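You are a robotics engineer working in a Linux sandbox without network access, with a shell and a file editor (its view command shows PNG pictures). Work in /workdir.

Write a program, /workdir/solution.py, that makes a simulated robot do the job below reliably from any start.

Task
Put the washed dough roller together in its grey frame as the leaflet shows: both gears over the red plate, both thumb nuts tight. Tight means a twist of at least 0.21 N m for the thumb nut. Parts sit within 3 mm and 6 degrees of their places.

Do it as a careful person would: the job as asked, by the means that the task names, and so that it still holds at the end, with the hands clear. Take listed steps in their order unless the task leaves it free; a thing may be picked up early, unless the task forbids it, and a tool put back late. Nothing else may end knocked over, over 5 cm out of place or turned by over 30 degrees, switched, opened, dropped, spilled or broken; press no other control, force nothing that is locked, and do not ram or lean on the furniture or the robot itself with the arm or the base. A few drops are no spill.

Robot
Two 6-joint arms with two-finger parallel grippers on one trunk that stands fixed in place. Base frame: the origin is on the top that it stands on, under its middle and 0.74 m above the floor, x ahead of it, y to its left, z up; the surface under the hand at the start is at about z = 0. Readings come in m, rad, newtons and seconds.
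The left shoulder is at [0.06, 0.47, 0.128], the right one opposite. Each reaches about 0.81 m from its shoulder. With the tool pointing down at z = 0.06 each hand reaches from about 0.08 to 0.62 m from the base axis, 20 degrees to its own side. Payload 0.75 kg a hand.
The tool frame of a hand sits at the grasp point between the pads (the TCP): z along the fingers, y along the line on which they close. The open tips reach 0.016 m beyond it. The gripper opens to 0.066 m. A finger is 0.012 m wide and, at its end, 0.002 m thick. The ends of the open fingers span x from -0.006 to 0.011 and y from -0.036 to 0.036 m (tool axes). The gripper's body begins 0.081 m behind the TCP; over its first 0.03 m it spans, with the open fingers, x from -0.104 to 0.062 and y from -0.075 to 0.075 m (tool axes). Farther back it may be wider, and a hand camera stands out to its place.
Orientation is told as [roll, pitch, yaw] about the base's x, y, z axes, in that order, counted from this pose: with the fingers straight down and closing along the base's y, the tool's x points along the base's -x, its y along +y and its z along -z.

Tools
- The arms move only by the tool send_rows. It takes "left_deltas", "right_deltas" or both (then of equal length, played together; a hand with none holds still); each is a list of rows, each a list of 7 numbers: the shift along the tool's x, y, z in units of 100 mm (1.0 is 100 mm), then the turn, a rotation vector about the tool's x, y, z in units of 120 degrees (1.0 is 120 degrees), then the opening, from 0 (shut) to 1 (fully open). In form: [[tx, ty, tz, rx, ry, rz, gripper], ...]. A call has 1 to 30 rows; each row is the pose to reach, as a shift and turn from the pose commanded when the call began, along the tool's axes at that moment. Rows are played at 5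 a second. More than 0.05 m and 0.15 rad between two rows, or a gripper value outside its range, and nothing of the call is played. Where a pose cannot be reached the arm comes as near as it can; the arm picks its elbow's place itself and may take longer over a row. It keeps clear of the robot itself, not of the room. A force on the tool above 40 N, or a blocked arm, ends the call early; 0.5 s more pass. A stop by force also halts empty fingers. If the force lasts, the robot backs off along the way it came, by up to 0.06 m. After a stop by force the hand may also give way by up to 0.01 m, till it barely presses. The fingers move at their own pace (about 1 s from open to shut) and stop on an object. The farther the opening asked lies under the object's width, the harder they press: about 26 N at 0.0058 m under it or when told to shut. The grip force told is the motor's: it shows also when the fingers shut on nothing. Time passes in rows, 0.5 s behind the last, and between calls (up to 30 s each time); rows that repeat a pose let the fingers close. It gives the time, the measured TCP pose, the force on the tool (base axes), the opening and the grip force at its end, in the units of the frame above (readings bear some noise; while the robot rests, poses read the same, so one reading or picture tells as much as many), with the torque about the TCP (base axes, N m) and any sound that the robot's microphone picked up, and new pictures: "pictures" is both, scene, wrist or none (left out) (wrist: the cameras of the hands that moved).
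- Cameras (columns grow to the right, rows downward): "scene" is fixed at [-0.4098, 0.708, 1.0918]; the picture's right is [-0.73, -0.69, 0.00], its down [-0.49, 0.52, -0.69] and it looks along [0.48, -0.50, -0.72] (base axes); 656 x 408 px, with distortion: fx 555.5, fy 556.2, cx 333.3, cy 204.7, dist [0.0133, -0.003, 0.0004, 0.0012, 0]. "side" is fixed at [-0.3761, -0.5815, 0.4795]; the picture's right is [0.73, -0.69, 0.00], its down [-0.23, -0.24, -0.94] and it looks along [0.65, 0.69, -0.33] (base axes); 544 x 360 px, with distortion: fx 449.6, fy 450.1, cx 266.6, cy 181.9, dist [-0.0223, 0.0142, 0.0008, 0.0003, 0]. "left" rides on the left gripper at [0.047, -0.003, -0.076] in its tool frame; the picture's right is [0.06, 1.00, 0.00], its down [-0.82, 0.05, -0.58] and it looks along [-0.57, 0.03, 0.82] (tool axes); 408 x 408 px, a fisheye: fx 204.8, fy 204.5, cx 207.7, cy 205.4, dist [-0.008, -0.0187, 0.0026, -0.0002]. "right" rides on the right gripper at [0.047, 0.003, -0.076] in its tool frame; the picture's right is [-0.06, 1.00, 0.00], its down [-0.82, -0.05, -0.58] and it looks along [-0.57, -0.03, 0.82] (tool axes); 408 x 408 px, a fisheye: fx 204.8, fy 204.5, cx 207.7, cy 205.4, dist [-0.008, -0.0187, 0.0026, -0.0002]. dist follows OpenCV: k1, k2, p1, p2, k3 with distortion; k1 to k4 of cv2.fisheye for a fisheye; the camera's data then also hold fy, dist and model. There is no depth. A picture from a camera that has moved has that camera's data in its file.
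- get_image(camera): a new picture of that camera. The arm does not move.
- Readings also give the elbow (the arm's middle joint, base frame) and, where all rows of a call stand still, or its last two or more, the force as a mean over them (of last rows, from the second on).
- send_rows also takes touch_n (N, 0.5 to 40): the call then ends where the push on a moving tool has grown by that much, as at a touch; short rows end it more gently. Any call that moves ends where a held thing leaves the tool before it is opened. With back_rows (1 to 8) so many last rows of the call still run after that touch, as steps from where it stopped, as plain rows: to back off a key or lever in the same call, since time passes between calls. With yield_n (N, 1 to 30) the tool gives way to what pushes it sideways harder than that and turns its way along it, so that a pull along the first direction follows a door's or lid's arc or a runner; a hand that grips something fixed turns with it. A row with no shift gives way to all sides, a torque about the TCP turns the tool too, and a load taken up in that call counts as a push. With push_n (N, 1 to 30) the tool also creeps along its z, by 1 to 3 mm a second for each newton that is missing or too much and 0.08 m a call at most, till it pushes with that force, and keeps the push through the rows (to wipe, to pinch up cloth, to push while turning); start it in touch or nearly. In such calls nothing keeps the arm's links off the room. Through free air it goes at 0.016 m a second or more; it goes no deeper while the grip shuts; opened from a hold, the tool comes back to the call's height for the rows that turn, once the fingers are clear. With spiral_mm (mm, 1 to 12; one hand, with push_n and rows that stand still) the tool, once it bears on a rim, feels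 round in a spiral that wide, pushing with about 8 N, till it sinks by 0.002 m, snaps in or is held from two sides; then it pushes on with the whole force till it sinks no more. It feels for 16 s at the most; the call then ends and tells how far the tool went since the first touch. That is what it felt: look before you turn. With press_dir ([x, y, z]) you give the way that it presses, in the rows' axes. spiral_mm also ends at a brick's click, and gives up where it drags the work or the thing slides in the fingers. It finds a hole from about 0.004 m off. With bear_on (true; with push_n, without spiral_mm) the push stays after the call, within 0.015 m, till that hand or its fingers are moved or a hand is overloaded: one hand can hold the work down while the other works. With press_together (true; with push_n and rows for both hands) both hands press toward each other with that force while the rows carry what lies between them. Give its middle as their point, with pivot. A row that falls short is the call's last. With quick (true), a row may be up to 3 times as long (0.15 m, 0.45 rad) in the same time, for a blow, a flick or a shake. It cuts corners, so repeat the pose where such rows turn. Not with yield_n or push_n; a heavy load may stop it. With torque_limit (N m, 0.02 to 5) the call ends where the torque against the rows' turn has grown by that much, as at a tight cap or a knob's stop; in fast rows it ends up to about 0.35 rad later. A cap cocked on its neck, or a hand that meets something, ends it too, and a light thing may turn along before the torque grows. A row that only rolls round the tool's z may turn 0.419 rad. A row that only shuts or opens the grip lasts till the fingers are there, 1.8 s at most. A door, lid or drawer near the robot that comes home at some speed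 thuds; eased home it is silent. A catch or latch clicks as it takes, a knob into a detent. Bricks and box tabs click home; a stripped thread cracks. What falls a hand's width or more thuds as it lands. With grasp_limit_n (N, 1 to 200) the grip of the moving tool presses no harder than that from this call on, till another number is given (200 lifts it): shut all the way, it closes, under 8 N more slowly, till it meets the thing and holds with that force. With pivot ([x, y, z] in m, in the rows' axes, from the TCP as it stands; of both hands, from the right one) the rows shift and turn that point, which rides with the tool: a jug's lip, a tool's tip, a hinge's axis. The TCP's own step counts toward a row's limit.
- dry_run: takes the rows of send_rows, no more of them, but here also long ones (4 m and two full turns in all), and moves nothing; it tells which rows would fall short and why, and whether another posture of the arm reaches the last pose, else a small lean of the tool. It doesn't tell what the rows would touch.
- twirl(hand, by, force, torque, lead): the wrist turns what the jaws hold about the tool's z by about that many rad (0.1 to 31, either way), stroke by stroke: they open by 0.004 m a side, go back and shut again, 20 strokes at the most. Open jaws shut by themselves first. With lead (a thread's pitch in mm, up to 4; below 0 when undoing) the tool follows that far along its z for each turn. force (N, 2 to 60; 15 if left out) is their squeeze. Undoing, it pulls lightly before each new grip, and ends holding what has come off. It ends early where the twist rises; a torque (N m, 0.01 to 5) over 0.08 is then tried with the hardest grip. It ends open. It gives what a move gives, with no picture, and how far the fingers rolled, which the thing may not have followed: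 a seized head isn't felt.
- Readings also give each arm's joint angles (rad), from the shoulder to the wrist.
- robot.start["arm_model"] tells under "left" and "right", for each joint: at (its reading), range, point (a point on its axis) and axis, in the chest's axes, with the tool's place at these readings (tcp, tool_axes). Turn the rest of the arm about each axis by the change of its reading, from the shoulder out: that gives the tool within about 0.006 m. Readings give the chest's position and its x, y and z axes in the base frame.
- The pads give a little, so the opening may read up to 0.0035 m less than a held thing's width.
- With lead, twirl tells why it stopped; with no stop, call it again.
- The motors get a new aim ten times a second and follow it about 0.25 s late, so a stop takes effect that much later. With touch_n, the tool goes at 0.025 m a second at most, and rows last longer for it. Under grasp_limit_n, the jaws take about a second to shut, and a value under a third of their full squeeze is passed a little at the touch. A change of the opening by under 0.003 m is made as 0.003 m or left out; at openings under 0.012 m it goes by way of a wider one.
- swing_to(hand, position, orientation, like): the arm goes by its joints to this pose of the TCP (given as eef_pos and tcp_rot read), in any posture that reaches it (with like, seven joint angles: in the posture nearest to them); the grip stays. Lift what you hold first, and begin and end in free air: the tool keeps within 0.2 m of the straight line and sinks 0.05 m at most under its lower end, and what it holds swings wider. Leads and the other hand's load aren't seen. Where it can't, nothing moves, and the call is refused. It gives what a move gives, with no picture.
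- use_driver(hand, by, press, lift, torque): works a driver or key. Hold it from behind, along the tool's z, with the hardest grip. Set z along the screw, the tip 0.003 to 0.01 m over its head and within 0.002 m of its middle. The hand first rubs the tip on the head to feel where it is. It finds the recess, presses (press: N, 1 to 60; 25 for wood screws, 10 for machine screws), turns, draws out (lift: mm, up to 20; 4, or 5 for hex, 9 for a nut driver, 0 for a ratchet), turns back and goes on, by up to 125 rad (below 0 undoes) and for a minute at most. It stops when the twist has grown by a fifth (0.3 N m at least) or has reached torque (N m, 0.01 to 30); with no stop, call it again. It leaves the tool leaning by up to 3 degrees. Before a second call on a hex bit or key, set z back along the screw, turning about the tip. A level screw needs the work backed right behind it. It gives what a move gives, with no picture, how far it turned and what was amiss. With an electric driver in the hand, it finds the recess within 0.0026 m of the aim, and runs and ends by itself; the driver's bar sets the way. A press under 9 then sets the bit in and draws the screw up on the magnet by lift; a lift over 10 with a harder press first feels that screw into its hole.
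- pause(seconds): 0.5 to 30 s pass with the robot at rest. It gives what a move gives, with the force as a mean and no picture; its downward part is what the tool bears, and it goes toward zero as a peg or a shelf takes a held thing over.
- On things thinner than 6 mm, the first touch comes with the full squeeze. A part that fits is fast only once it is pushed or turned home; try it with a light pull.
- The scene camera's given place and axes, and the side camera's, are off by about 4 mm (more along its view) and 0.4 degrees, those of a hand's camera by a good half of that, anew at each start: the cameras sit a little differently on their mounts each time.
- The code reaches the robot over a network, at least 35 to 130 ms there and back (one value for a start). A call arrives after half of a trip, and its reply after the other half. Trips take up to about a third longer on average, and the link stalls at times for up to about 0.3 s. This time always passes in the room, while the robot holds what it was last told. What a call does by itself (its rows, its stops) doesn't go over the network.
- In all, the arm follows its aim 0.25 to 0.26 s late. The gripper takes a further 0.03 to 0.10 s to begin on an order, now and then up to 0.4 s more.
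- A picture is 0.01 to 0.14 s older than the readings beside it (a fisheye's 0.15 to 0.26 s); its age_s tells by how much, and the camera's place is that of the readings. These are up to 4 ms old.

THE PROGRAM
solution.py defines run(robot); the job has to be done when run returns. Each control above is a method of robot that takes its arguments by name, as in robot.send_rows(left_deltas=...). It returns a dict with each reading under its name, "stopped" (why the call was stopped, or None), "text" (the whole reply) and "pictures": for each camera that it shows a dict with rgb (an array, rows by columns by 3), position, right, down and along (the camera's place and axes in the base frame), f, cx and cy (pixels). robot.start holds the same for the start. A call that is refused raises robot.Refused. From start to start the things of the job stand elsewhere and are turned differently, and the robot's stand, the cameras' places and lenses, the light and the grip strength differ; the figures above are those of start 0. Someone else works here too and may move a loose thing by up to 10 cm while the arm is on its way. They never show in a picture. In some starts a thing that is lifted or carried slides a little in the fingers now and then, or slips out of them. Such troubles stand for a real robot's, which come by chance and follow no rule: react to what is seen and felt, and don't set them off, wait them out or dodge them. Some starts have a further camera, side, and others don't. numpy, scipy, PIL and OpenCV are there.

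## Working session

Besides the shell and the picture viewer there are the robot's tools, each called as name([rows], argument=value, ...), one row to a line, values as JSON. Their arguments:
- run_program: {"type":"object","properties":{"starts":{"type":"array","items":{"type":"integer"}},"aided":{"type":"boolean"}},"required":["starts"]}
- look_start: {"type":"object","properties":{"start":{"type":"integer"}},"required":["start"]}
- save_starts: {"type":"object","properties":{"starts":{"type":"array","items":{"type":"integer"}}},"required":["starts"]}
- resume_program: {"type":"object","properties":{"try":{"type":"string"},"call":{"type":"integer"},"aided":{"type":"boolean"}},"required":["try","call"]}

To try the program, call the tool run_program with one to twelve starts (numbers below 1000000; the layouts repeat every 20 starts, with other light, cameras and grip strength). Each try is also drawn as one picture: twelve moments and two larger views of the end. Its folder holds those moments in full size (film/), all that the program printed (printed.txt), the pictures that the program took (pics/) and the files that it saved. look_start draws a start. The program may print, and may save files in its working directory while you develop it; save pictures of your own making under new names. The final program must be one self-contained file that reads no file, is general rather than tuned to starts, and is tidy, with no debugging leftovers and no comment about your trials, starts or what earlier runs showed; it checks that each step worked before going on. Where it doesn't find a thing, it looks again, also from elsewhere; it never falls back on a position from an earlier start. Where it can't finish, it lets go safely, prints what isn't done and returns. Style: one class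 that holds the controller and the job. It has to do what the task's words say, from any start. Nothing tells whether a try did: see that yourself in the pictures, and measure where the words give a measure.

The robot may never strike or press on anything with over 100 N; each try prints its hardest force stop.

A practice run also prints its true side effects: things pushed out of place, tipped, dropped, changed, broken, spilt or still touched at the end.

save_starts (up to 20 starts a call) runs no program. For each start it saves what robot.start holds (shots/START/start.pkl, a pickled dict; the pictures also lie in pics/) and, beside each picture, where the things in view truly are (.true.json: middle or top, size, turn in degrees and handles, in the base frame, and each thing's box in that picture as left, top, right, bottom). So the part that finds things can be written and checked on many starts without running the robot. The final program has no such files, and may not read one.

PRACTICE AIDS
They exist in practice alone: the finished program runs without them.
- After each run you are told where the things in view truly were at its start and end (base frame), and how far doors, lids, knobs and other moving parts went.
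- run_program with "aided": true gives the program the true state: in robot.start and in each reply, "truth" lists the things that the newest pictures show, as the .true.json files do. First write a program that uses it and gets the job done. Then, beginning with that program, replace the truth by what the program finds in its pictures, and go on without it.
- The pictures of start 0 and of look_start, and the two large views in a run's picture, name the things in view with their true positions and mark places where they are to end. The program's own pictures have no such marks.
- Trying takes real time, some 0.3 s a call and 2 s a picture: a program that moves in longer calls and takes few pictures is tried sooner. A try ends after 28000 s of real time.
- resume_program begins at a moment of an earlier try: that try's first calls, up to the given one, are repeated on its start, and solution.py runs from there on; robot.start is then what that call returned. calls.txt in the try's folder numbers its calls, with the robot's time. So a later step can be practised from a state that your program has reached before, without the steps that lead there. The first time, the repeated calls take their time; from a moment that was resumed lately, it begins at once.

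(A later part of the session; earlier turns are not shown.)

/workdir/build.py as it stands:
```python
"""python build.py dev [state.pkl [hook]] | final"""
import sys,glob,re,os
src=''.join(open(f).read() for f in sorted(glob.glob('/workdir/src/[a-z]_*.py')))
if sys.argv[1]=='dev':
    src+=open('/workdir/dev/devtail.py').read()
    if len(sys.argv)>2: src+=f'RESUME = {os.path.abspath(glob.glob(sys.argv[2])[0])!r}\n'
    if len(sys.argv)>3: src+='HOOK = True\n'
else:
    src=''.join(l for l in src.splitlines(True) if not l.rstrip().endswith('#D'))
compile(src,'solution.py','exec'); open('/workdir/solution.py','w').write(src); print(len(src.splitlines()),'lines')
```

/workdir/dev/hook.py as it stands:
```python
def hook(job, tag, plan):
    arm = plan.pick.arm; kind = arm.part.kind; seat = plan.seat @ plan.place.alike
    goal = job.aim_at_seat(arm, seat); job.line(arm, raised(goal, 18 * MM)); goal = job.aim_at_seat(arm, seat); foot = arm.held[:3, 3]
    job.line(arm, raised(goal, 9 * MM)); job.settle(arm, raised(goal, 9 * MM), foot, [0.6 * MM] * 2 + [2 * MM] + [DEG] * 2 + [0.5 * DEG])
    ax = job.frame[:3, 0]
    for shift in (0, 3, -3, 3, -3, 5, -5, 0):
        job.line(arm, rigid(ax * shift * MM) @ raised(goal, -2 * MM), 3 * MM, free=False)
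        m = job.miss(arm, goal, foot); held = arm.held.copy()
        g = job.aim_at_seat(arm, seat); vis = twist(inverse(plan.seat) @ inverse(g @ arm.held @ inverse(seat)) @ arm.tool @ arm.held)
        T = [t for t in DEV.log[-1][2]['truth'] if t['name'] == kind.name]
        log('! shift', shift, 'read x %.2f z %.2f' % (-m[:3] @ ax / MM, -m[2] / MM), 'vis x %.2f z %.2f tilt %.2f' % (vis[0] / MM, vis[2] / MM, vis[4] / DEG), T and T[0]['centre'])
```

```bash
cd /workdir && cat src/g_plan.py src/h_act.py
```

```text
    # ------------------------------------------------------------ planning

    def ways_to_hold(self, kind, pose, things, rise, among=None, drops=(0.0,)):
        """For each arm and grasp that suits a part at a pose: its cost, the part's turn and its drop."""
        ways = {}
        for arm, (index, grasp) in itertools.product(self.arms, enumerate(kind.grasps)):
            key = arm.name, index
            for count, alike in enumerate(kind.alike if among is None or key in among else ()):
                tool = pose @ alike @ grasp.tool
                if tool[2, 2] > -np.cos(61 * DEG):
                    continue
                cost = (max(strain(arm, tool), strain(arm, raised(tool, rise))) + kind.lean_cost * count
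                        + 5 * (1 + tool[2, 2]))
                for drop, room in itertools.product(drops, (JAW_ROOM, JAW_ROOM / 2)):
                    least = ways[key].cost if key in ways else np.inf
                    total = cost + drop / (4 * MM) + 3 * (room < JAW_ROOM)
                    if total < least:
                        total += crowding(raised(tool, drop), min(grasp.width + room, FULL_OPENING), things)
                    if total < least:
                        ways[key] = Bunch(arm=arm, grasp=grasp, cost=total, alike=alike, drop=drop, room=room)
        return ways

    def best_pair(self, picks, places):
        """The cheapest grasp that serves at both ends of a move."""
        plans = [Bunch(pick=picks[key], place=places[key], spot=None,
                       cost=picks[key].cost + places[key].cost + picks[key].grasp.cost)
                 for key in picks if key in places]
        return min(plans, key=lambda plan: plan.cost, default=None)

    def free_spots(self, part, rests):
        """For places on the table, handiest first, the poses in which a part has room there."""
        things, used = self.obstacles(part), []
        poses = [pose for rest in rests for pose in headings(part.kind, rest, 30)]
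        spots = [np.array([x, y, 0]) for x in np.arange(0.1, 0.5, 0.02) for y in np.arange(-0.36, 0.37, 0.02)]
        room = [clearance(spot + cylinder(20, 5, 30) * MM, things, 0.07) for spot in spots]
        remote = [max(norm(spot[:2] - arm.shoulder[:2]) for arm in self.arms) for spot in spots]
        for k in np.argsort(np.subtract(remote, np.multiply(room, 3))):
            if room[k] > 0.012 and all(norm(spots[k] - spot) > 0.05 for spot in used):
                placed = [rigid(spots[k] - apply(pose, part.kind.shape.centre) * [1, 1, 0]) @ pose for pose in poses]
                placed = [pose for pose in placed if clearance(apply(pose, part.kind.skin[::2]), things) > 0.014]
                if placed:
                    used.append(spots[k])
                    yield placed

    def relay(self, part, picks, places):
        """A move to a spot from which the part can go straight to its seat, or where it lies more upright."""
        def slant(pose):
            return min(np.arccos(np.clip((pose @ alike)[2, 2], -1, 1)) for alike in kind.alike)

        kind, things, best = part.kind, self.obstacles(part), None
        rests = [rest for rest in kind.rests if rest is kind.rests[0] or slant(rest) < slant(part.pose) - 0.5]
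        for count, poses in enumerate(itertools.islice(self.free_spots(part, rests), 14)):
            if best and count >= (3 if best.cost < 18 or slant(part.pose) > 0.5 else 7):
                break
            for pose in poses:
                there = self.ways_to_hold(kind, pose, things, LOOK_HEIGHT, picks.keys() | places.keys())
                plan, onward = self.best_pair(picks, there), self.best_pair(there, places)
                if plan and (onward or slant(pose) < slant(part.pose) - 0.5):
                    plan.spot, plan.cost = pose, plan.cost + min(onward.cost if onward else 99, 30 + 20 * slant(pose))
                    if best is None or plan.cost < best.cost:
                        best = plan
        return best

    def headroom(self, part):
        """How far a part has to rise to be clear of what is around it."""
        skin = apply(part.pose, part.kind.skin)
        beside_frame = clearance(skin * [1, 1, 0] + Z * 0.004, [(FRAME, self.frame)]) < 0
        return max(LOOK_HEIGHT, 0.15 - skin[:, 2].min()) if beside_frame else LOOK_HEIGHT

    def plan(self, kind):
        """The next move for a kind of part: straight to a seat if that is easy, else to a better spot."""
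        seats = [seat for seat in kind.seats if not any(part.seat is seat for part in self.seated)]
        parts = sorted((part for part in self.loose if part.kind is kind), key=lambda part: -part.score)[:len(seats)]
        picks = [self.ways_to_hold(kind, part.pose, self.obstacles(part), self.headroom(part)) for part in parts]
        seating = {(arm.name, index) for arm in self.arms for index, grasp in enumerate(kind.grasps) if grasp.seats}
        fixed = self.fixtures() + self.bounds()
        places = [self.ways_to_hold(kind, self.frame @ seat, fixed, kind.hover, seating, kind.drops) for seat in seats]
        direct = {(p, s): self.best_pair(picks[p], places[s]) for p in range(len(parts)) for s in range(len(seats))}
        costs = {key: min(plan.cost, 60) if plan else 60 for key, plan in direct.items()}
        for p, s in sorted(costs, key=lambda key: (costs[key] + costs.get((1 - key[0], 1 - key[1]), 0), costs[key])):
            plan = direct[p, s]
            if costs[p, s] > 24 and picks[p]:
                other = self.relay(parts[p], picks[p], places[s])
                if other and other.cost + 10 < (plan.cost if plan else np.inf):
                    plan = other
            if plan:
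                plan.part, plan.seat = parts[p], seats[s]
                log('PLAN', kind.name, plan.pick.arm.name, 'from', parts[p].pose[:3, 3] / MM, 'to', seats[s][:2, 3] / MM, 'via', None if plan.spot is None else (plan.spot[:2, 3] / MM, plan.spot[2, :3]), 'cost %.1f=%.1f+%.1f+%.1f' % (plan.cost, plan.pick.cost, plan.place.cost, plan.pick.grasp.cost), 'tilt', round(np.degrees(np.arccos(-(parts[p].pose @ plan.pick.alike @ plan.pick.grasp.tool)[2, 2]))), 'drop', plan.place.drop / MM)  #D
                return plan
        log('NO PLAN', kind.name, len(parts), [len(p) for p in picks], [len(p) for p in places])  #D
        return None

    # ------------------------------------------------------------ picking up and putting down

    def see_held(self, arm, view, hiders):
        """Measures how the part lies in the hand, where it may have slid."""
        kind, pinch = arm.part.kind, arm.tool @ rigid(PINCH)
        pose = arm.tool @ arm.held
        found = match(view, kind, pose, HELD_SLACK, hiders, pinch, spreads=(3, 2.5, 2, 1.5, 1.2, 1, 0.8, 0.8))
        slides = [about(pinch, rigid([x * MM, 0, z * MM], Y * tilt * DEG)) @ pose
                  for x in range(-6, 7, 3) for z in range(-3, 13, 3) for tilt in range(-20, 21, 5)]
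        for _, guess, _ in rank(view, kind.shape, slides, hiders, blur=2.5, alike=True)[:3]:
            other = match(view, kind, guess, HELD_SLACK, hiders, pinch, spreads=(4, 3, 2, 1.5, 1.2, 1, 0.8, 0.8))
            if other.quality > found.quality + 0.04:
                found = other
        found.motion = found.pose @ inverse(pose)  #D
        log('  held', round(found.quality, 2), round(found.filled, 2), round(found.shown, 2), twist(inverse(pinch) @ found.motion @ pinch) / ([MM] * 3 + [DEG] * 3), 'w', arm.width / MM)  #D
        snap('held', view, [(kind.shape, found.pose)])  #D
        if found.quality > 0.45:
            arm.held = inverse(arm.tool) @ found.pose
        return found.quality > 0.45

    def grip(self, part, way, pose, rise):
        """Comes down on a part at a pose and shuts the jaws on it. Tells whether they hold it."""
        arm, grasp = way.arm, way.grasp
        goal = pose @ way.alike @ grasp.tool
        arm.grip = min(1.0, (grasp.width + way.room) / FULL_OPENING)
        self.line(arm, raised(goal, rise * 0.8))
        if self.line(arm, raised(goal, 5 * MM)):
            self.settle(arm, goal, PINCH, [1.5 * MM] * 2 + [1.2 * MM] + [1.5 * DEG] * 3, 5)
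        if norm(self.miss(arm, goal, PINCH)[:3]) < 5 * MM:
            self.set_jaws(arm, 0)
            log('  gripped', arm.width / MM, self.miss(arm, goal, PINCH) / ([MM] * 3 + [DEG] * 3))  #D
            if 0.5 * grasp.width < arm.width and -6 * MM < arm.width - grasp.width < 3 * MM:
                self.unlist(part)
                shift = (inverse(arm.tool) @ goal)[:3, 3] * [1, 0, 1]
                arm.part, arm.grasp, arm.held = part, grasp, rigid(shift) @ inverse(grasp.tool)
                return True
            self.set_jaws(arm, max(arm.width, grasp.width) + way.room)
        log('! no grip', self.miss(arm, goal, PINCH) / ([MM] * 3 + [DEG] * 3))  #D
        self.line(arm, raised(arm.tool, rise), free=False)
        return False

    def pick_up(self, part, way):
        """Looks at the part from close by, grips it, lifts it and measures it in the hand."""
        arm, expected, rise = way.arm, part.pose, self.headroom(part)
        arm.grip = 1.0
        self.travel(arm, raised(expected @ way.alike @ way.grasp.tool, rise))
        pose = self.notice(self.look(arm), 0.26, part)
        log('  close look', round(part.score, 2), twist(inverse(expected) @ part.pose) / ([MM] * 3 + [DEG] * 3), 'z', pose is not None and round(pose[2, 3] / MM, 1))  #D
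        opening = min(way.grasp.width + way.room, FULL_OPENING)
        if pose is None or crowding(part.pose @ way.alike @ way.grasp.tool, opening, self.obstacles(part)) == np.inf:
            return False
        if not self.grip(part, way, pose, rise):
            return False
        self.line(arm, raised(arm.tool, rise), free=rise == LOOK_HEIGHT)
        self.see_held(arm, self.look(arm), self.scenery())
        return True

    def let_go(self, arm, room, rise):
        """Opens the jaws a little and draws the hand up."""
        part, arm.part = arm.part, None
        part.pose = arm.tool @ arm.held
        self.set_jaws(arm, arm.width + room + 2 * MM)
        self.line(arm, raised(arm.tool, rise))
        return part

    def set_down(self, arm, pose):
        """Stands the held part on the table."""
        self.travel(arm, raised(pose @ inverse(arm.held), LOOK_HEIGHT))
        self.see_held(arm, self.look(arm), self.scenery())
        goal = pose @ inverse(arm.held)
        self.line(arm, raised(goal, 8 * MM))
        self.line(arm, raised(goal, -5 * MM), 3 * MM, free=False)
        log('  set down', self.miss(arm, goal, PINCH) / ([MM] * 3 + [DEG] * 3))  #D
        part = self.let_go(arm, JAW_ROOM, LOOK_HEIGHT)
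        part.pose, part.span = pose, 0.3
        self.loose.append(part)
        if part.kind.handwheel is not None or pose[2, 2] < 0.9:
            self.tumbled.add(part.kind.name)

    def put_aside(self, arm):
        """Stands the held part on any free spot that the hand can reach as it holds it."""
        kind, things = arm.part.kind, self.obstacles()
        for poses in itertools.islice(self.free_spots(arm.part, kind.rests), 30):
            for pose in (pose @ alike for pose in poses for alike in kind.alike):
                tool = pose @ inverse(arm.held)
                if strain(arm, raised(tool, LOOK_HEIGHT)) + crowding(tool, arm.width + JAW_ROOM, things) < 15:
                    return self.set_down(arm, pose)
        raise RuntimeError('there is no room to put the %s down' % kind.name)

    # ------------------------------------------------------------ setting in

    def frame_in(self, view, hiders):
        """The frame's pose as a picture shows it."""
        found = self.fit_frame(view, self.frame, [thing for thing in hiders if thing[0] is not FRAME])
        log('  frame', round(found.quality, 2), round(found.shown, 2), twist(inverse(self.frame) @ found.pose) / ([MM] * 3 + [DEG] * 3))  #D
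        return found.pose if found.quality > 0.45 else self.frame

    def aim_at_seat(self, arm, seat):
        """The tool pose that seats the held part, from one picture of both the part and the frame."""
        view = self.look(arm)
        self.see_held(arm, view, self.fixtures())
        frame = self.frame_in(view, self.scenery() + [(arm.part.kind.body, arm.tool @ arm.held)])
        snap('seat', view, [(FRAME, frame), (arm.part.kind.shape, arm.tool @ arm.held)], self.scenery())  #D
        return frame @ seat @ inverse(arm.held)

    def height(self, arm, goal):
        """How far the held part is above its seat."""
        return -self.miss(arm, goal, arm.held[:3, 3])[2]

    def enter(self, arm, seat):
        """Brings the held part into the mouth of its seat. Returns the seating tool pose, or None."""
        kind = arm.part.kind
        for offset in OFFERS:
            goal = self.aim_at_seat(arm, seat)
            offered = rigid(self.frame[:3, :2] @ offset * MM) @ goal
            above = raised(offered, kind.entry + 4 * MM)
            self.line(arm, above)
            self.settle(arm, above, arm.held[:3, 3], [0.6 * MM] * 2 + [2 * MM] + [DEG] * 2 + [0.5 * DEG])
            self.line(arm, raised(offered, max(kind.entry - 12 * MM, -2 * MM)), 3 * MM, free=False)
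            log('  entered', self.miss(arm, goal, arm.held[:3, 3]) / ([MM] * 3 + [DEG] * 3), 'entry', kind.entry / MM)  #D
            if self.height(arm, goal) < (kind.entry - 5 * MM if kind.handwheel is None else kind.entry + 2 * MM):
                return goal
            self.line(arm, raised(goal, kind.entry + 12 * MM), free=False)
        return None

    def press(self, arm, goal, shift):
        """Presses the held part down while shifting it along the rollers. Returns how far it has shifted."""
        self.line(arm, rigid(self.frame[:3, 0] * shift) @ raised(goal, -3.5 * MM), 4 * MM, free=False)
        log('  pressed', shift / MM, self.miss(arm, goal, arm.held[:3, 3]) / ([MM] * 3 + [DEG] * 3))  #D
        return -self.miss(arm, goal, arm.held[:3, 3])[:3] @ self.frame[:3, 0]

    def bed_roller(self, arm, goal):
        """Works the held roller down between its blocks and leaves it in the middle of its end play."""
        for reach in (3 * MM, 4 * MM, 5 * MM):
            self.press(arm, goal, reach)
            ends = [self.press(arm, goal, shift) for shift in (-reach, reach)]
            if self.height(arm, goal) < 1.5 * MM:
                break
        middle = rigid(self.frame[:3, 0] * (np.mean(ends) - ends[1])) @ arm.tool
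        self.settle(arm, middle, arm.held[:3, 3], [0.8 * MM, 0.35 * MM, 1.5 * MM] + [1.5 * DEG] * 3, free=False)

    def lower(self, arm, goal, seat, drop):
        """Takes the held part down its guides, a block leaning away from the roller's collar."""
        outward = np.sign(seat[0, 3])
        if arm.part.kind.entry > 0.02:
            lean = rigid(self.frame[:3, 0] * outward * 1.5 * MM)
            self.line(arm, lean @ raised(goal, max(drop, 9 * MM)), 8 * MM, free=False)
        for shift in (1.5 * outward, 3.5, -3.5, 5, -5) * (not drop):
            self.press(arm, goal, shift * MM)
            if self.height(arm, goal) < 1.6 * MM:
                break

    def screw_down(self, arm, goal):
        """Runs the held nut down its stud stroke by stroke, and returns the twist that it took."""
        part, end, height = arm.part, JOINT_HIGH[5], self.height(arm, goal)
        running, hardest, strained = [], 0.0, 0.0
        for stroke in range(18):
            rise = 0.0
            while arm.aim[5] < end - 0.01 and hardest < TWIST and strained < 3:
                step = min(end - arm.aim[5], 1.5 if height > 3.5 * MM else 0.3 if rise < 0.05 else 0.06)
                if not self.send(arm, [arm.aim + step * ROLL], 0.3):
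                    break
                height -= step * part.kind.pitch / (2 * np.pi)
                rise = arm.torque - np.median(running or arm.torque)
                if rise < 0.05:
                    running.append(arm.torque)
                else:
                    hardest, strained = max(hardest, rise), strained + step * (rise > 0.12)
                    log('  rise', round(rise, 3), 'h', height / MM, 'w', arm.width / MM, 'q', round(arm.q[5], 2))  #D
            if hardest >= TWIST or strained >= 3:
                break
            arm.part = None
            self.set_jaws(arm, arm.grasp.width + JAW_ROOM)
            self.send(arm, [arm.aim - (end + arm.aim[5]) * ROLL], 0.4)
            grip = raised(goal, max(height, 0)) @ turn(Z, -end - joints_for(arm, goal)[5])
            self.settle(arm, grip, np.zeros(3), [0.8 * MM] * 2 + [1.3 * MM] + [DEG] * 2 + [5 * DEG], 4)
            self.set_jaws(arm, 0)
            arm.part = part
        log('  screwed', round(hardest, 3), 'base', round(np.median(running), 3), 'h', height / MM, 'strokes', stroke + 1, 'strained', round(strained, 2))  #D
        return hardest

    def measure_seated(self, arm, part):
        """The match of a part near its seat, with its offset from there; None if it doesn't show."""
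        kind, hiders = part.kind, self.scenery(part)
        arm.grip = 1.0
        for tool in self.vantages(arm, part)[:6:2]:
            self.travel(arm, tool)
            view = self.look(arm)
            frame = self.frame_in(view, self.scenery())
            seat, shown = frame @ part.seat, [(shape, frame @ inverse(self.frame) @ pose) for shape, pose in hiders]
            ranking = rank(view, kind.shape, [raised(seat, z * MM) for z in range(2, 40, 2)], shown, alike=True)
            found = max((match(view, kind, pose, SEATED_SLACK, shown) for pose in [seat] + [r[1] for r in ranking[:2]]),
                        key=lambda found: found.score)
            found.offset = twist(inverse(seat) @ found.pose)
            log('  check', kind.name, round(found.quality, 2), round(found.filled, 2), round(found.score, 2), round(found.shown, 2), found.offset / ([MM] * 3 + [DEG] * 3))  #D
            snap('check', view, [(kind.shape, found.pose)], shown)  #D
            if found.score > GOOD_MATCH:
                return found
        return None

    def set_in(self, arm, plan):
        """Brings the held part into its seat and lets go."""
        kind, seat = arm.part.kind, plan.seat @ plan.place.alike
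        self.travel(arm, raised(self.frame @ seat @ inverse(arm.held), kind.hover))
        checkpoint(self, 'set_in', plan)  #D
        if kind.handwheel is not None:
            self.line(arm, raised(self.aim_at_seat(arm, seat), kind.entry + 12 * MM))
        goal = self.enter(arm, seat)
        if goal is None:
            self.line(arm, raised(arm.tool, kind.hover - kind.entry))
            return self.put_aside(arm)
        if kind.pitch:
            checkpoint(self, 'screw', plan)  #D
            arm.part.twist = self.screw_down(arm, goal)
        elif kind.handwheel is not None:
            self.bed_roller(arm, goal)
        else:
            self.lower(arm, goal, plan.seat, plan.place.drop)
        log('  seated', self.miss(arm, goal, arm.held[:3, 3]) / ([MM] * 3 + [DEG] * 3))  #D
        part = self.let_go(arm, plan.place.room, kind.hover - plan.place.drop)
        part.pose, part.seat, part.way = self.frame @ plan.seat, plan.seat, plan.place
        self.seated.append(part)
        self.measure_seated(arm, part)

    # ------------------------------------------------------------ the job

    def move(self, plan):
        """Carries out one planned move, and looks where the part went if it slips on the way."""
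        arm = plan.pick.arm
        try:
            if self.pick_up(plan.part, plan.pick):
                if plan.spot is None:
                    self.set_in(arm, plan)
                else:
                    self.set_down(arm, plan.spot @ plan.place.alike)
        except InterruptedError as error:
            log('SLIP', error, arm.part.kind.name, (arm.tool @ arm.held)[:3, 3] / MM)  #D
            checkpoint(self, 'slip', plan)  #D
            self.tumbled.add(arm.part.kind.name)
            arm.part, arm.grip = None, 1.0
            self.line(arm, raised(arm.tool, 0.02))
            self.notice(self.look(arm))

    def fit_all(self, kind):
        for attempt in range(14):
            if not self.wanting(kind):
                return
            checkpoint(self, 'plan', None)  #D
            plan = self.plan(kind)
            for search in range(2):
                if plan is None:
                    self.search(kind)
                    self.tumbled.add(kind.name)
                    plan = self.plan(kind)
            if plan is None:
                raise RuntimeError('no %s was found that a hand can take' % kind.name)
            self.move(plan)
        raise RuntimeError('a %s would not go in' % kind.name)

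    def run(self):
        if self.frame is None:  #D
            self.survey()
        for kind in STEPS:
            self.fit_all(kind)
        for arm in self.arms:
            self.park(arm)


def run(robot):
    Assembler(robot).run()
```

```bash
cd /workdir && cat dev/devtail.py dev/lib.py dev/sum.py dev/show.py dev/t18.py; ls runs
```

```text
# ================================================================ DEV ONLY
import pickle, time, traceback, re, os, sys, ctypes, glob
np.set_printoptions(suppress=True, precision=1, linewidth=200, sign=' ')
for _l in glob.glob(os.path.dirname(np.__file__) + '/../*.libs/*openblas*'):
    for _n in ('scipy_openblas_set_num_threads64_', 'scipy_openblas_set_num_threads', 'openblas_set_num_threads64_', 'openblas_set_num_threads'):
        try: getattr(ctypes.CDLL(_l), _n)(1)
        except Exception: pass
DEV = Bunch(calls=0, notes=[], snaps=[], out=None, pic=None, t0=time.process_time(), truth=None, log=[], npic=0, clock=0)
_SHAPES = {id(FRAME): 'FRAME', id(LEAFLET): 'LEAFLET', id(LEAFLET_STAND): 'LEAFLET_STAND', id(REST): 'REST'}
for _i, _k in enumerate(STEPS):
    _SHAPES[id(_k.body)] = f'STEPS[{_i}].body'; _SHAPES[id(_k.shape)] = f'STEPS[{_i}].shape'
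def log(*a):
    s = ' '.join(('%.1f' % x) if isinstance(x, float) and abs(x) > 1 else str(x) for x in a)
    s = re.sub(r'np\.float\d\d\(([^)]*)\)', r'\1', s); s = re.sub(r'(?<=\S)  +', ' ', s).replace('array', '')
    if DEV.out: DEV.out.write(f'{DEV.calls:3d} p{DEV.npic:<3d}{s}\n'); DEV.out.flush()
    else: print(s)
def notes(text): return ' | '.join(l for l in text.split('\n') if not re.match(r'(clock|left_|right_|chest|stops so far|(left|right) joints allow)', l))[:600]
def note(tag, **k): DEV.notes.append(dict(k, tag=tag, call=DEV.calls))
def snap(tag, view, things, hiders=()):
    enc = lambda L: [(_SHAPES[id(s)], p) for s, p in L]
    DEV.snaps.append(dict(tag=tag, call=DEV.calls, pic=DEV.npic, pose=view.pose, fingers=[p for s, p in view.fingers], things=enc(things), hiders=enc(hiders)))
def _ids():
    d = {}
    for i, k in enumerate(STEPS):
        d[id(k)] = f'STEPS[{i}]'
        for j, s in enumerate(k.seats): d[id(s)] = f'STEPS[{i}].seats[{j}]'
    return d
def checkpoint(job, tag, extra):
    if not DEV.out: return
    ids = _ids()
    with open(f'state_{DEV.calls}_{tag}.pkl', 'wb') as f:
        p = pickle.Pickler(f); p.persistent_id = lambda o: ids.get(id(o))
        p.dump(({k: v for k, v in vars(job).items() if k != 'robot'}, tag, extra))
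    log('CHECKPOINT', tag, 'cpu %.0f clock %.0f' % (time.process_time() - DEV.t0, DEV.clock))
def restore(path, robot=None):
    with open(path, 'rb') as f:
        u = pickle.Unpickler(f); u.persistent_load = lambda s: eval(s); state, tag, extra = u.load()
    job = Assembler.__new__(Assembler); vars(job).update(state); job.robot = robot
    return job, tag, extra
def report_survey(job):
    log('frame', twist(job.frame) * 1e3, 'rms', np.sqrt((job.cal_residual ** 2).mean(1)))
    for a in job.arms: log('errors', a.name, a.errors * 1e3)
    for p in sorted(job.loose, key=lambda p: p.kind.name):
        m = apply(p.pose, p.kind.shape.centre); e = ''
        T = [t for t in DEV.truth.values() if t['name'] == p.kind.name]
        if T: e = min((m - t['centre'] for t in T), key=norm) / MM
        log('  loose', p.kind.name, m / MM, round(p.score, 2), round(p.span, 2), e)
class Proxy:
    def __init__(s, r): s.r = r; s.start = r.start; s.Refused = r.Refused; DEV.truth = {}; s.keep('start', {}, r.start)
    def keep(s, name, k, r):
        for t in r.get('truth') or []: DEV.truth[t['name'], tuple(np.round(t['centre'], 2))] = t
        DEV.clock = r.get('clock', DEV.clock)
        pics = {c: dict(p, rgb=cv2.imencode('.png', np.asarray(p['rgb']))[1]) for c, p in (r.get('pictures') or {}).items()}
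        if name == 'get_image': DEV.npic += 1
        DEV.log.append((name, k, dict(r, pictures=pics)))
        n = notes(r.get('text', ''))
        if n and name not in ('get_image', 'start') and not r.get('stopped') and DEV.out: log('   >', name, n)
    def __getattr__(s, name):
        def call(**k):
            DEV.calls += 1
            r = getattr(s.r, name)(**k); s.keep(name, k, r); return r
        return call
RESUME = None
def run(robot):
    DEV.out = open('log.txt', 'w'); robot = Proxy(robot)
    try:
        if RESUME:
            job, tag, extra = restore(RESUME, robot); DEV.calls = int(os.path.basename(RESUME).split('_')[1]); job.take_reading(robot.start)
            if os.path.exists('/workdir/dev/hook.py') and HOOK:
                exec(open('/workdir/dev/hook.py').read(), globals()); hook(job, tag, extra); return
            if tag != 'plan': job.set_in(extra.pick.arm, extra)
        else: job = Assembler(robot)
        job.run()
    except Exception:
        log(traceback.format_exc()); print(traceback.format_exc()[-400:])
    finally:
        pickle.dump(dict(log=DEV.log, notes=DEV.notes, snaps=DEV.snaps), open('dev.pkl', 'wb'))
        print('calls', DEV.calls, 'pics', DEV.npic, 'cpu %.0f' % (time.process_time() - DEV.t0))
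HOOK = False
"""dev access to the final-style sources"""
import sys,glob,os,pickle,json,time
_src=''.join(open(f).read() for f in sorted(glob.glob('/workdir/src/[a-z]_*.py')))
_src+=open('/workdir/dev/devtail.py').read()
open('/tmp/all_src.py','w').write(_src)
exec(compile(_src,'/tmp/all_src.py','exec'))
np.set_printoptions(suppress=True,precision=2,linewidth=170)
def shot(n): return pickle.load(open(f'/workdir/shots/{n}/start.pkl','rb'))
def truth(n): return json.load(open(f'/workdir/shots/{n}/all.json'))
def overlay(view,things=(),scale=2,gamma=.7,hiders=(),pts=(),label=None,box_=None):
    im=(255*(np.clip(view.rgb,0,255)/255)**gamma).astype(np.uint8)
    im=cv2.resize(im,None,fx=scale,fy=scale,interpolation=cv2.INTER_CUBIC)
    cols=[(255,0,0),(0,255,255),(255,0,255),(0,255,0),(255,255,0),(0,0,255)]
    P=[apply(p,s.points[visible_edges(view,s,p,[h for h in hiders if h[1] is not p],700)[0]]) for s,p in things]+list(pts)
    for i,X_ in enumerate(P):
        if len(X_):
            for u in (project(view,X_)+.5)*scale-.5:
                if abs(u).max()<9999: cv2.circle(im,(int(u[0]*8),int(u[1]*8)),max(1,int(scale*2.5)),cols[i%6],-1,cv2.LINE_AA,3)
    if box_ is not None:
        x0,y0,x1,y1=[int(v*scale) for v in box_]; im=np.ascontiguousarray(im[y0:y1,x0:x1])
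    if label is not None: cv2.putText(im,str(label),(4,16),0,.55,(0,0,0),3); cv2.putText(im,str(label),(4,16),0,.55,(255,255,0),1)
    return im
def sheet(ims,fn='/workdir/v/a.png',cols=3,scale=1):
    h=max(i.shape[0] for i in ims); w=max(i.shape[1] for i in ims)
    o=[np.pad(i,((0,h-i.shape[0]),(0,w-i.shape[1]),(0,0))) for i in ims]
    while len(o)%cols: o.append(o[0]*0)
    im=np.vstack([np.hstack(o[i:i+cols]) for i in range(0,len(o),cols)])
    if scale!=1: im=cv2.resize(im,None,fx=scale,fy=scale,interpolation=cv2.INTER_AREA)
    cv2.imwrite(fn,im[:,:,::-1])

def rundir(r):
    return sorted(glob.glob(f'/workdir/runs/{int(r):03d}_*' if str(r).isdigit() else f'/workdir/runs/{r}'))[0]
def load(r):
    d=pickle.load(open(rundir(r)+'/dev.pkl','rb')); d['pics']=[None]+[next(iter(x['pictures'].values())) for n,k,x in d['log'] if n=='get_image']; return d
def snapview(d,s):
    p=dict(d['pics'][s['pic']]); p['rgb']=cv2.imdecode(p['rgb'],1); v=make_view(p); v.pose=s['pose']
    v.fingers=list(zip([FINGERS[1],FINGERS[-1],RAIL],s['fingers'])); return v
def dec(L): return [(eval(n),p) for n,p in L]

def unpack_reply(r):
    return dict(r,pictures={c:dict(p,rgb=cv2.imdecode(p['rgb'],1)) for c,p in r['pictures'].items()})
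class Tape:
    """gives recorded pictures"""
    def __init__(s,d): s.start=unpack_reply(d['log'][0][2]); s.next=None
    def get_image(s,camera): return unpack_reply(s.next)
def replay_view(job,d,pic):
    """the view number pic as look() would give it"""
    n=0
    for name,k,r in d['log']:
        if name=='get_image':
            n+=1
            if n==pic:
                arm=[a for a in job.arms if a.name==k['camera']][0]; job.robot=Tape(d); job.robot.next=r
                return arm,job.look(arm)
        elif 'left_eef_pos' in r: job.take_reading(r)
"""short summary of the logs of a run: only the unusual lines"""
import sys,glob,re
import numpy as np
for f in sorted(glob.glob(f'/workdir/runs/{sys.argv[1]}*/log.txt')):
    out=[];last=None;started=False
    for l in open(f):
        l=l.rstrip(); b=l[8:].strip(); keep=False
        nums=[float(x) for x in re.findall(r'-?\d+\.\d*(?:e-?\d+)?',b)]
        if b.startswith('PLAN'): started=True; last=' '.join(b.split()[1:3]); keep='via None' not in b
        elif re.match(r'SLIP|STOP|NO PLAN|>|Traceback|\w+Error|GIVE|screwed|!',b): keep=True
        elif b.startswith('unlist'): keep=started
        elif b.startswith('close look'): keep=max(map(abs,nums[1:3]))>7
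        elif b.startswith('held'): keep=nums[0]<.6 or max(map(abs,nums[3:6]))>3.5 or max(map(abs,nums[6:9]))>4
        elif b.startswith('entered'): keep=-nums[2]>nums[6]-5 and 'roller' not in last or -nums[2]>4 and 'roller' in last
        elif b.startswith('seated') and 'lower' not in last and 'nut' not in last: keep=abs(nums[2])>2
        elif b.startswith('frame 0'): keep=nums[0]<.6
        if keep and not (out and out[-1][10:50]==l[10:50]) and 'joint 6 at' not in l: out.append(re.sub(r'(\d\.\d\d)\d+',r'\1',l)[:150]+('' if b.startswith('PLAN') else f' <{last}>'))
    print(f.split('/')[-2]); print('\n'.join(out[:int(sys.argv[2]) if len(sys.argv)>2 else 14]))
"""show.py run pics(e.g. 3,5-9) [scale] [cols] [raw] [x0,y0,x1,y1]"""
from lib import *
d=load(sys.argv[1]); want=[]
for t in sys.argv[2].split(','):
    a=t.split('-'); want+=list(range(int(a[0]),int(a[-1])+1))
sc=float(sys.argv[3]) if len(sys.argv)>3 else 1.1; ims=[]
raw=len(sys.argv)>5 and sys.argv[5]=='raw'; bx=eval(sys.argv[6]) if len(sys.argv)>6 else None
for n in want:
    S=[s for s in d['snaps'] if s['pic']==n]
    if S:
        s=S[-1]; ims.append(overlay(snapview(d,s),[] if raw else dec(s['things']),sc,hiders=dec(s['hiders']),label=f"p{n} c{s['call']} {s['tag']}",box_=bx))
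    elif n<len(d['pics']):
        p=dict(d['pics'][n]); p['rgb']=cv2.imdecode(p['rgb'],1); ims.append(overlay(make_view(p),[],sc,label=f'p{n}',box_=bx))
sheet(ims,cols=int(sys.argv[4]) if len(sys.argv)>4 else 4)
from lib import *
FR=pickle.load(open('frames.pkl','rb'))
def world(n):
    st=shot(n)
    class R: start=st
    job=Assembler(R()); f=FR[n]
    f=f[:2,3] if np.ndim(f)==2 else f[:2]
    f=[min((.22,.27,.32),key=lambda v:abs(v-f[0])),min((-.08,-.03,.02,.07),key=lambda v:abs(v-f[1]))]
    job.frame=rigid([f[0],f[1],0],[0,0,-np.pi/2]); job.leaflet=rigid([f[0]+.21,f[1]+.01,0],[0,0,-np.pi/2])
    for t in truth(n):
        if 'leaflet' in t['name']: job.leaflet=rigid([*t['centre'][:2],0],Z*t['yaw']*DEG)@rigid(-Y*.0945)
        if 'rest' in t['name']: job.rest=rigid([*t['centre'][:2],0],Z*t['yaw']*DEG)
        for k in STEPS:
            if k.name==t['name']: job.loose.append(Bunch(kind=k,pose=rigid(t['centre'],Z*t['yaw']*DEG)@rigid(-k.shape.centre),score=1))
    return job
if __name__=='__main__':
  import lib
  lib.log=lambda *a:None
  for n in map(int,sys.argv[1:]):
    job=world(n); out=[]; t=time.time()
    for k in STEPS:
        o=[]
        for i in range(6):
            if not job.wanting(k): break
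            p=job.plan(k)
            if not p: o.append('NONE' if any(q.kind is k for q in job.loose) else '?'); break
            o.append('%s%s%d/%d'%('r' if p.spot is not None else '',p.pick.arm.name[0].upper(),p.pick.cost,p.place.cost))
            if p.spot is not None: p.part.pose=p.spot; continue
            job.loose=[q for q in job.loose if q is not p.part]; p.part.pose=job.frame@p.seat; p.part.seat=p.seat; job.seated.append(p.part)
        out.append(' '.join(o))
    print(n,np.round(job.frame[:2,3]*1e3),' | '.join(out),'%.0fs'%(time.time()-t),flush=True)
002_start5
003_start0
004_start0
005_start0
005_start16
005_start9
006_start0
007_start0
008_start0
008_start10
008_start16
008_start17
009_start0
010_start0
011_start1
011_start17
011_start2
011_start3
011_start4
011_start5
011_start6
011_start7
012_start2
```

```bash
cd /workdir && python build.py dev
```

```text
1700 lines
```

run_program(starts=[2,5,0,17], aided=true)

```text
start 2: the program ran to its end; ended at 1068 s after 651 calls; force stops 0; side effects: none; picture: runs/013_start2/film.png
truly, at the start (base frame, m): lower bearing block middle [0.352, -0.111, 0.009], turned 27.0 degrees; lower bearing block middle [0.245, -0.1, 0.009], turned -8.0 degrees; middle bearing block middle [0.088, -0.039, 0.021], turned -107.0 degrees; middle bearing block middle [0.411, -0.106, 0.021], turned -154.0 degrees; upper bearing block middle [0.266, -0.247, 0.019], turned -35.0 degrees; upper bearing block middle [0.358, -0.189, 0.019], turned -81.0 degrees; handwheel roller middle [0.215, 0.35, 0.036], turned -93.0 degrees; plain roller middle [0.305, 0.354, 0.036], turned -93.0 degrees; dough chute middle [0.439, 0.259, 0.017], turned 62.0 degrees; dough chute middle [0.485, -0.132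, 0.017], turned -96.0 degrees; bridge bar middle [0.468, 0.103, 0.006], turned 87.0 degrees; thumb nut middle [0.585, 0.378, 0.008], turned 162.0 degrees; thumb nut middle [0.431, -0.032, 0.008], turned 71.0 degrees; roller rest middle [0.259, 0.362, 0.02], turned -93.0 degrees; dough roller leaflet middle [0.631, 0.064, 0.133], turned -90.0 degrees
truly, at the end (base frame, m): lower bearing block middle [0.32, 0.005, 0.039], turned 90.0 degrees; lower bearing block middle [0.32, 0.135, 0.039], turned -90.0 degrees; middle bearing block middle [0.32, 0.135, 0.068], turned -90.0 degrees; middle bearing block middle [0.32, 0.005, 0.068], turned 90.0 degrees; upper bearing block middle [0.319, 0.005, 0.112], turned 90.0 degrees; upper bearing block middle [0.32, 0.135, 0.108], turned -90.0 degrees; handwheel roller middle [0.32, 0.055, 0.048], turned -90.0 degrees; plain roller middle [0.32, 0.063, 0.088], turned -90.0 degrees; dough chute middle [0.373, 0.07, 0.063], turned -90.0 degrees; dough chute middle [0.267, 0.07, 0.063], turned -89.0 degrees; bridge bar middle [0.32, 0.07, 0.136], turned -91.0 degrees; thumb nut middle [0.293, 0.135, 0.148], turned -111.0 degrees; thumb nut middle [0.347, 0.005, 0.152], turned 177.0 degrees; roller rest middle [0.261, 0.362, 0.02], turned -93.0 degrees; dough roller leaflet middle [0.631, 0.064, 0.133], turned -90.0 degrees
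Traceback (most recent call last):
  File "solution.py", line 1694, in run
    job.run()
    ~~~~~~~^^
  File "solution.py", line 1613, in run
    self.fit_all(kind)
    ~~~~~~~~~~~~^^^^^^
  File "solution.py", line 1605, in fit_all
    raise RuntimeError('no %s was found that a hand can take' % kind.name)
RuntimeError: no thumb nut was found that a hand can take

calls 651 pics 117 cpu 52

start 5: the program ran to its end; ended at 1084 s after 699 calls; force stops 1, the hardest at 40 N; side effects: none; picture: runs/013_start5/film.png
truly, at the start (base frame, m): lower bearing block middle [0.23, -0.327, 0.009], turned 158.0 degrees; lower bearing block middle [0.464, -0.49, 0.009], turned -113.0 degrees; middle bearing block middle [0.463, -0.402, 0.021], turned -66.0 degrees; middle bearing block middle [0.194, -0.188, 0.021], turned -125.0 degrees; upper bearing block middle [0.552, -0.362, 0.019], turned -59.0 degrees; upper bearing block middle [0.373, -0.406, 0.019], turned 140.0 degrees; handwheel roller middle [0.163, 0.159, 0.036], turned -89.0 degrees; plain roller middle [0.253, 0.168, 0.036], turned -89.0 degrees; dough chute middle [0.516, 0.231, 0.017], turned -38.0 degrees; dough chute middle [0.369, -0.302, 0.017], turned 163.0 degrees; bridge bar middle [0.461, -0.034, 0.006], turned -89.0 degrees; thumb nut middle [0.461, 0.139, 0.008], turned 4.0 degrees; thumb nut middle [0.133, -0.287, 0.008], turned -146.0 degrees; roller rest middle [0.207, 0.174, 0.02], turned -89.0 degrees
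truly, at the end (base frame, m): lower bearing block middle [0.32, -0.015, 0.039], turned 90.0 degrees; lower bearing block middle [0.32, -0.145, 0.039], turned 90.0 degrees; middle bearing block middle [0.32, -0.145, 0.069], turned 90.0 degrees; middle bearing block middle [0.32, -0.015, 0.069], turned -90.0 degrees; upper bearing block middle [0.32, -0.015, 0.108], turned -90.0 degrees; upper bearing block middle [0.32, -0.145, 0.108], turned 90.0 degrees; handwheel roller middle [0.32, -0.096, 0.048], turned -90.0 degrees; plain roller middle [0.321, -0.086, 0.089], turned -90.0 degrees; dough chute middle [0.267, -0.08, 0.063], turned -90.0 degrees; dough chute middle [0.373, -0.08, 0.063], turned -90.0 degrees; bridge bar middle [0.321, -0.079, 0.134], turned -90.0 degrees; thumb nut middle [0.293, -0.015, 0.148], turned 62.0 degrees; thumb nut middle [0.347, -0.145, 0.148], turned 18.0 degrees; roller rest middle [0.209, 0.174, 0.02], turned -89.0 degrees
calls 699 pics 77 cpu 47

start 0: the program ran to its end; ended at 335 s after 159 calls; force stops 0; side effects: roller low0 is still touched; picture: runs/013_start0/film.png
truly, at the start (base frame, m): lower bearing block middle [0.151, 0.135, 0.009], turned 105.0 degrees; lower bearing block middle [0.443, -0.132, 0.009], turned 74.0 degrees; middle bearing block middle [0.109, -0.023, 0.021], turned -29.0 degrees; middle bearing block middle [0.127, -0.113, 0.021], turned 94.0 degrees; upper bearing block middle [0.138, 0.071, 0.019], turned 54.0 degrees; upper bearing block middle [0.512, -0.27, 0.019], turned 116.0 degrees; handwheel roller middle [0.142, 0.269, 0.036], turned -76.0 degrees; plain roller middle [0.227, 0.299, 0.036], turned -76.0 degrees; dough chute middle [0.396, 0.149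, 0.017], turned -129.0 degrees; dough chute middle [0.35, -0.195, 0.017], turned -93.0 degrees; bridge bar middle [0.412, -0.015, 0.006], turned -87.0 degrees; thumb nut middle [0.599, 0.288, 0.008], turned 32.0 degrees; thumb nut middle [0.188, -0.162, 0.008], turned 17.0 degrees; dough roller leaflet middle [0.577, 0.006, 0.133], turned -90.0 degrees; roller rest middle [0.181, 0.294, 0.02], turned -76.0 degrees
truly, at the end (base frame, m): lower bearing block middle [0.27, 0.076, 0.245], turned 180.0 degrees; lower bearing block middle [0.27, -0.045, 0.039], turned 90.0 degrees; middle bearing block middle [0.109, -0.023, 0.021], turned -29.0 degrees; middle bearing block middle [0.127, -0.113, 0.021], turned 94.0 degrees; upper bearing block middle [0.138, 0.071, 0.019], turned 54.0 degrees; upper bearing block middle [0.512, -0.27, 0.019], turned 116.0 degrees; handwheel roller middle [0.142, 0.269, 0.036], turned -76.0 degrees; plain roller middle [0.227, 0.299, 0.036], turned -76.0 degrees; dough chute middle [0.396, 0.149, 0.017], turned -129.0 degrees; dough chute middle [0.35, -0.195, 0.017], turned -93.0 degrees; bridge bar middle [0.412, -0.015, 0.006], turned -87.0 degrees; thumb nut middle [0.599, 0.288, 0.008], turned 32.0 degrees; thumb nut middle [0.188, -0.162, 0.008], turned 17.0 degrees; roller rest middle [0.181, 0.294, 0.02], turned -76.0 degrees; dough roller leaflet middle [0.577, 0.006, 0.133], turned -90.0 degrees
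Traceback (most recent call last):
  File "solution.py", line 1694, in run
    job.run()
    ~~~~~~~^^
  File "solution.py", line 1613, in run
    self.fit_all(kind)
    ~~~~~~~~~~~~^^^^^^
  File "solution.py", line 1605, in fit_all
    raise RuntimeError('no %s was found that a hand can take' % kind.name)
RuntimeError: no lower bearing block was found that a hand can take

calls 159 pics 63 cpu 42

start 17: the program ran to its end; ended at 1036 s after 650 calls; force stops 0; side effects: none; picture: runs/013_start17/film.png
truly, at the start (base frame, m): lower bearing block middle [0.094, -0.059, 0.009], turned 155.0 degrees; lower bearing block middle [0.252, -0.35, 0.009], turned -124.0 degrees; middle bearing block middle [0.403, -0.393, 0.021], turned 141.0 degrees; middle bearing block middle [0.292, -0.407, 0.021], turned -86.0 degrees; upper bearing block middle [0.394, -0.231, 0.019], turned 105.0 degrees; upper bearing block middle [0.509, -0.325, 0.019], turned 180.0 degrees; handwheel roller middle [0.142, 0.249, 0.036], turned -116.0 degrees; plain roller middle [0.227, 0.217, 0.036], turned -116.0 degrees; dough chute middle [0.468, 0.383, 0.017], turned -117.0 degrees; dough chute middle [0.187, -0.219, 0.017], turned 173.0 degrees; bridge bar middle [0.414, -0.019, 0.006], turned 81.0 degrees; thumb nut middle [0.456, 0.258, 0.008], turned 19.0 degrees; thumb nut middle [0.335, -0.319, 0.008], turned -7.0 degrees; roller rest middle [0.188, 0.243, 0.02], turned -116.0 degrees
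truly, at the end (base frame, m): lower bearing block middle [0.27, 0.035, 0.039], turned -90.0 degrees; lower bearing block middle [0.27, -0.095, 0.039], turned -90.0 degrees; middle bearing block middle [0.27, 0.035, 0.069], turned 90.0 degrees; middle bearing block middle [0.27, -0.095, 0.069], turned -90.0 degrees; upper bearing block middle [0.27, 0.035, 0.108], turned 90.0 degrees; upper bearing block middle [0.27, -0.095, 0.108], turned 90.0 degrees; handwheel roller middle [0.27, -0.046, 0.048], turned -90.0 degrees; plain roller middle [0.271, -0.036, 0.089], turned -90.0 degrees; dough chute middle [0.217, -0.03, 0.063], turned 90.0 degrees; dough chute middle [0.323, -0.03, 0.063], turned -90.0 degrees; bridge bar middle [0.27, -0.031, 0.134], turned 90.0 degrees; thumb nut middle [0.243, 0.035, 0.148], turned 21.0 degrees; thumb nut middle [0.297, -0.095, 0.148], turned 167.0 degrees; roller rest middle [0.189, 0.242, 0.02], turned -116.0 degrees
calls 650 pics 79 cpu 52
```

```bash
cd /workdir && python dev/sum.py 013 24
```

```text
013_start0
 65 p23 PLAN lower bearing block left from [ 155.3 134.3 0.1] to [-65. 0.] via (([ 100., 120.]), ([ 0., 0., 1.])) cost 14.5=0.6+1.1+6.0 tilt 1 drop 0.
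 85 p27   unlist lower bearing block [ 100. 120.] 0.26 0.23 0.11 <lower bearing>
 85 p27 NO PLAN lower bearing block 0 [] [30] <lower bearing>
122 p45 NO PLAN lower bearing block 0 [] [30] <lower bearing>
159 p63 NO PLAN lower bearing block 0 [] [30] <lower bearing>
159 p63 Traceback (most recent call last): <lower bearing>
013_start17
208 p49   unlist upper bearing block [ 512.5 -308.5] 0.55 0.82 0.4 <upper bearing>
229 p53 PLAN upper bearing block right from [ 394. -215.9 0.1] to [-65. 0.] via (([120., -60.]), ([ 0., 0., 1.])) cost 10.2=0.0+0.0+6.0 tilt 0 drop 0.
232 p54   unlist upper bearing block [ 394. -215.9] 0.4 0.4 0.24 <upper bearing>
270 p61   held 0.81 0.98 0.64 [ 0.4 -0.2 3. 0.5 8. -0.5] w 3.0 <dough chute>
286 p63   close look 0.84 [-7.3 7.6 0.3 -0.2 0.9 -1.8] z -0.5 <dough chute>
302 p65   seated [ 0.4 0.6 -4.6 0.4 -0.1 -0.2] <dough chute>
345 p73   entered [ 0.5 0.4 -16.2 1.3 0.4 -0.1] entry 16.0 <thumb nut>
480 p74   screwed 0.32 base 0.07 h -0.80 strokes 7 strained 0.36 <thumb nut>
644 p78   screwed 0.36 base 0.06 h -0.70 strokes 7 strained 0.78 <thumb nut>
013_start2
234 p53   seated [-0.3 -0.1 -5.5 0.3 0.3 -0.2] <upper bearing>
239 p54 PLAN upper bearing block right from [ 352.9 -187.7 0.1] to [-65. 0.] via (([ 140., 0.]), ([ 0., 0., 1.])) cost 4.1=0.0+0.0+0.0 tilt 0 drop 0.0
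503 p76   screwed 0.34 base 0.06 h 0.04 strokes 7 strained 1.0 <thumb nut>
574 p80 STOP send_rows stopped in row 7 (right hand): the held thing left the tool; the commanded pose is now the measured one at [ 323.4 12. 163.8] w <thumb nut>
574 p80 SLIP the part has slipped out of the fingers thumb nut [ 325.8 13.1 142.5] <thumb nut>
577 p81 NO PLAN thumb nut 0 [] [5] <thumb nut>
614 p99 NO PLAN thumb nut 0 [] [5] <thumb nut>
651 p117NO PLAN thumb nut 0 [] [5] <thumb nut>
651 p117Traceback (most recent call last): <thumb nut>
013_start5
 92 p28 PLAN handwheel roller left from [ 159.6 173.1 34.1] to [ 0.6 0. ] via (([152.5, -52.8]), ([ 0., 0., 1.])) cost 9.5=0.0+0.0+0.0 tilt 1 drop 0.0
126 p34   held 0.7 0.45 0.94 [ 0.2 0. 3.8 0.3 1.7 -0.2] w 39.0 <handwheel roller>
220 p48 STOP send_rows stopped in row 3 (left hand): the force on the tool passed its limit at 40 N (the readings are from after the stop); the comman <plain roller>
325 p64   seated [ 0.2 -0.8 -2.8 1.4 0.4 -0.3] <dough chute>
536 p72   screwed 0.35 base 0.08 h -1.4 strokes 7 strained 0.42 <thumb nut>
693 p76   screwed 0.34 base 0.07 h -0.70 strokes 7 strained 0.36 <thumb nut>
```

```bash
cd /workdir && sed -n '/PLAN lower bearing block left/,/NO PLAN/p' runs/013_start0/log.txt | cut -c1-200 | head -30; cd dev && python show.py 013_start0 24-27 1.0 4
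```

```text
 65 p23 PLAN lower bearing block left from [ 155.3 134.3 0.1] to [-65. 0.] via (([ 100., 120.]), ([ 0., 0., 1.])) cost 14.5=0.6+1.1+6.0 tilt 1 drop 0.0
 68 p24   close look 0.74 [-0.8 1.6 0.5 0.1 0.4 0. ] z 0.6
 72 p24   settle 2 [-0.3 -0.7 -0.7 -0.8 -0.2 -0. ]
 74 p24   gripped 35.8 [-1. -1.4 -0.5 -0.8 -0.3 0.1]
 76 p25   held 0.7 0.9 0.91 [-0.2 0. -0.1 -0.1 -1. 0.7] w 35.8
 78 p26   held 0.69 0.89 0.91 [ 0.1 0. -0.2 -0.2 0.1 0.2] w 35.8
 80 p26   set down [ 1.4 0.3 -0.5 0.4 -0.1 0.1]
 83 p26 CHECKPOINT plan cpu 23 clock 172
 83 p26 PLAN lower bearing block left from [ 100. 120. 0.] to [-65. 0.] via None cost 6.9=0.3+6.6+0.0 tilt 20 drop 24.0
 85 p27   unlist lower bearing block [ 100. 120.] 0.26 0.23 0.11
 85 p27   close look 0.74 [ 0. 0. 0. 0. 0. 0.] z False
 85 p27 CHECKPOINT plan cpu 25 clock 178
 85 p27 NO PLAN lower bearing block 0 [] [30]
```

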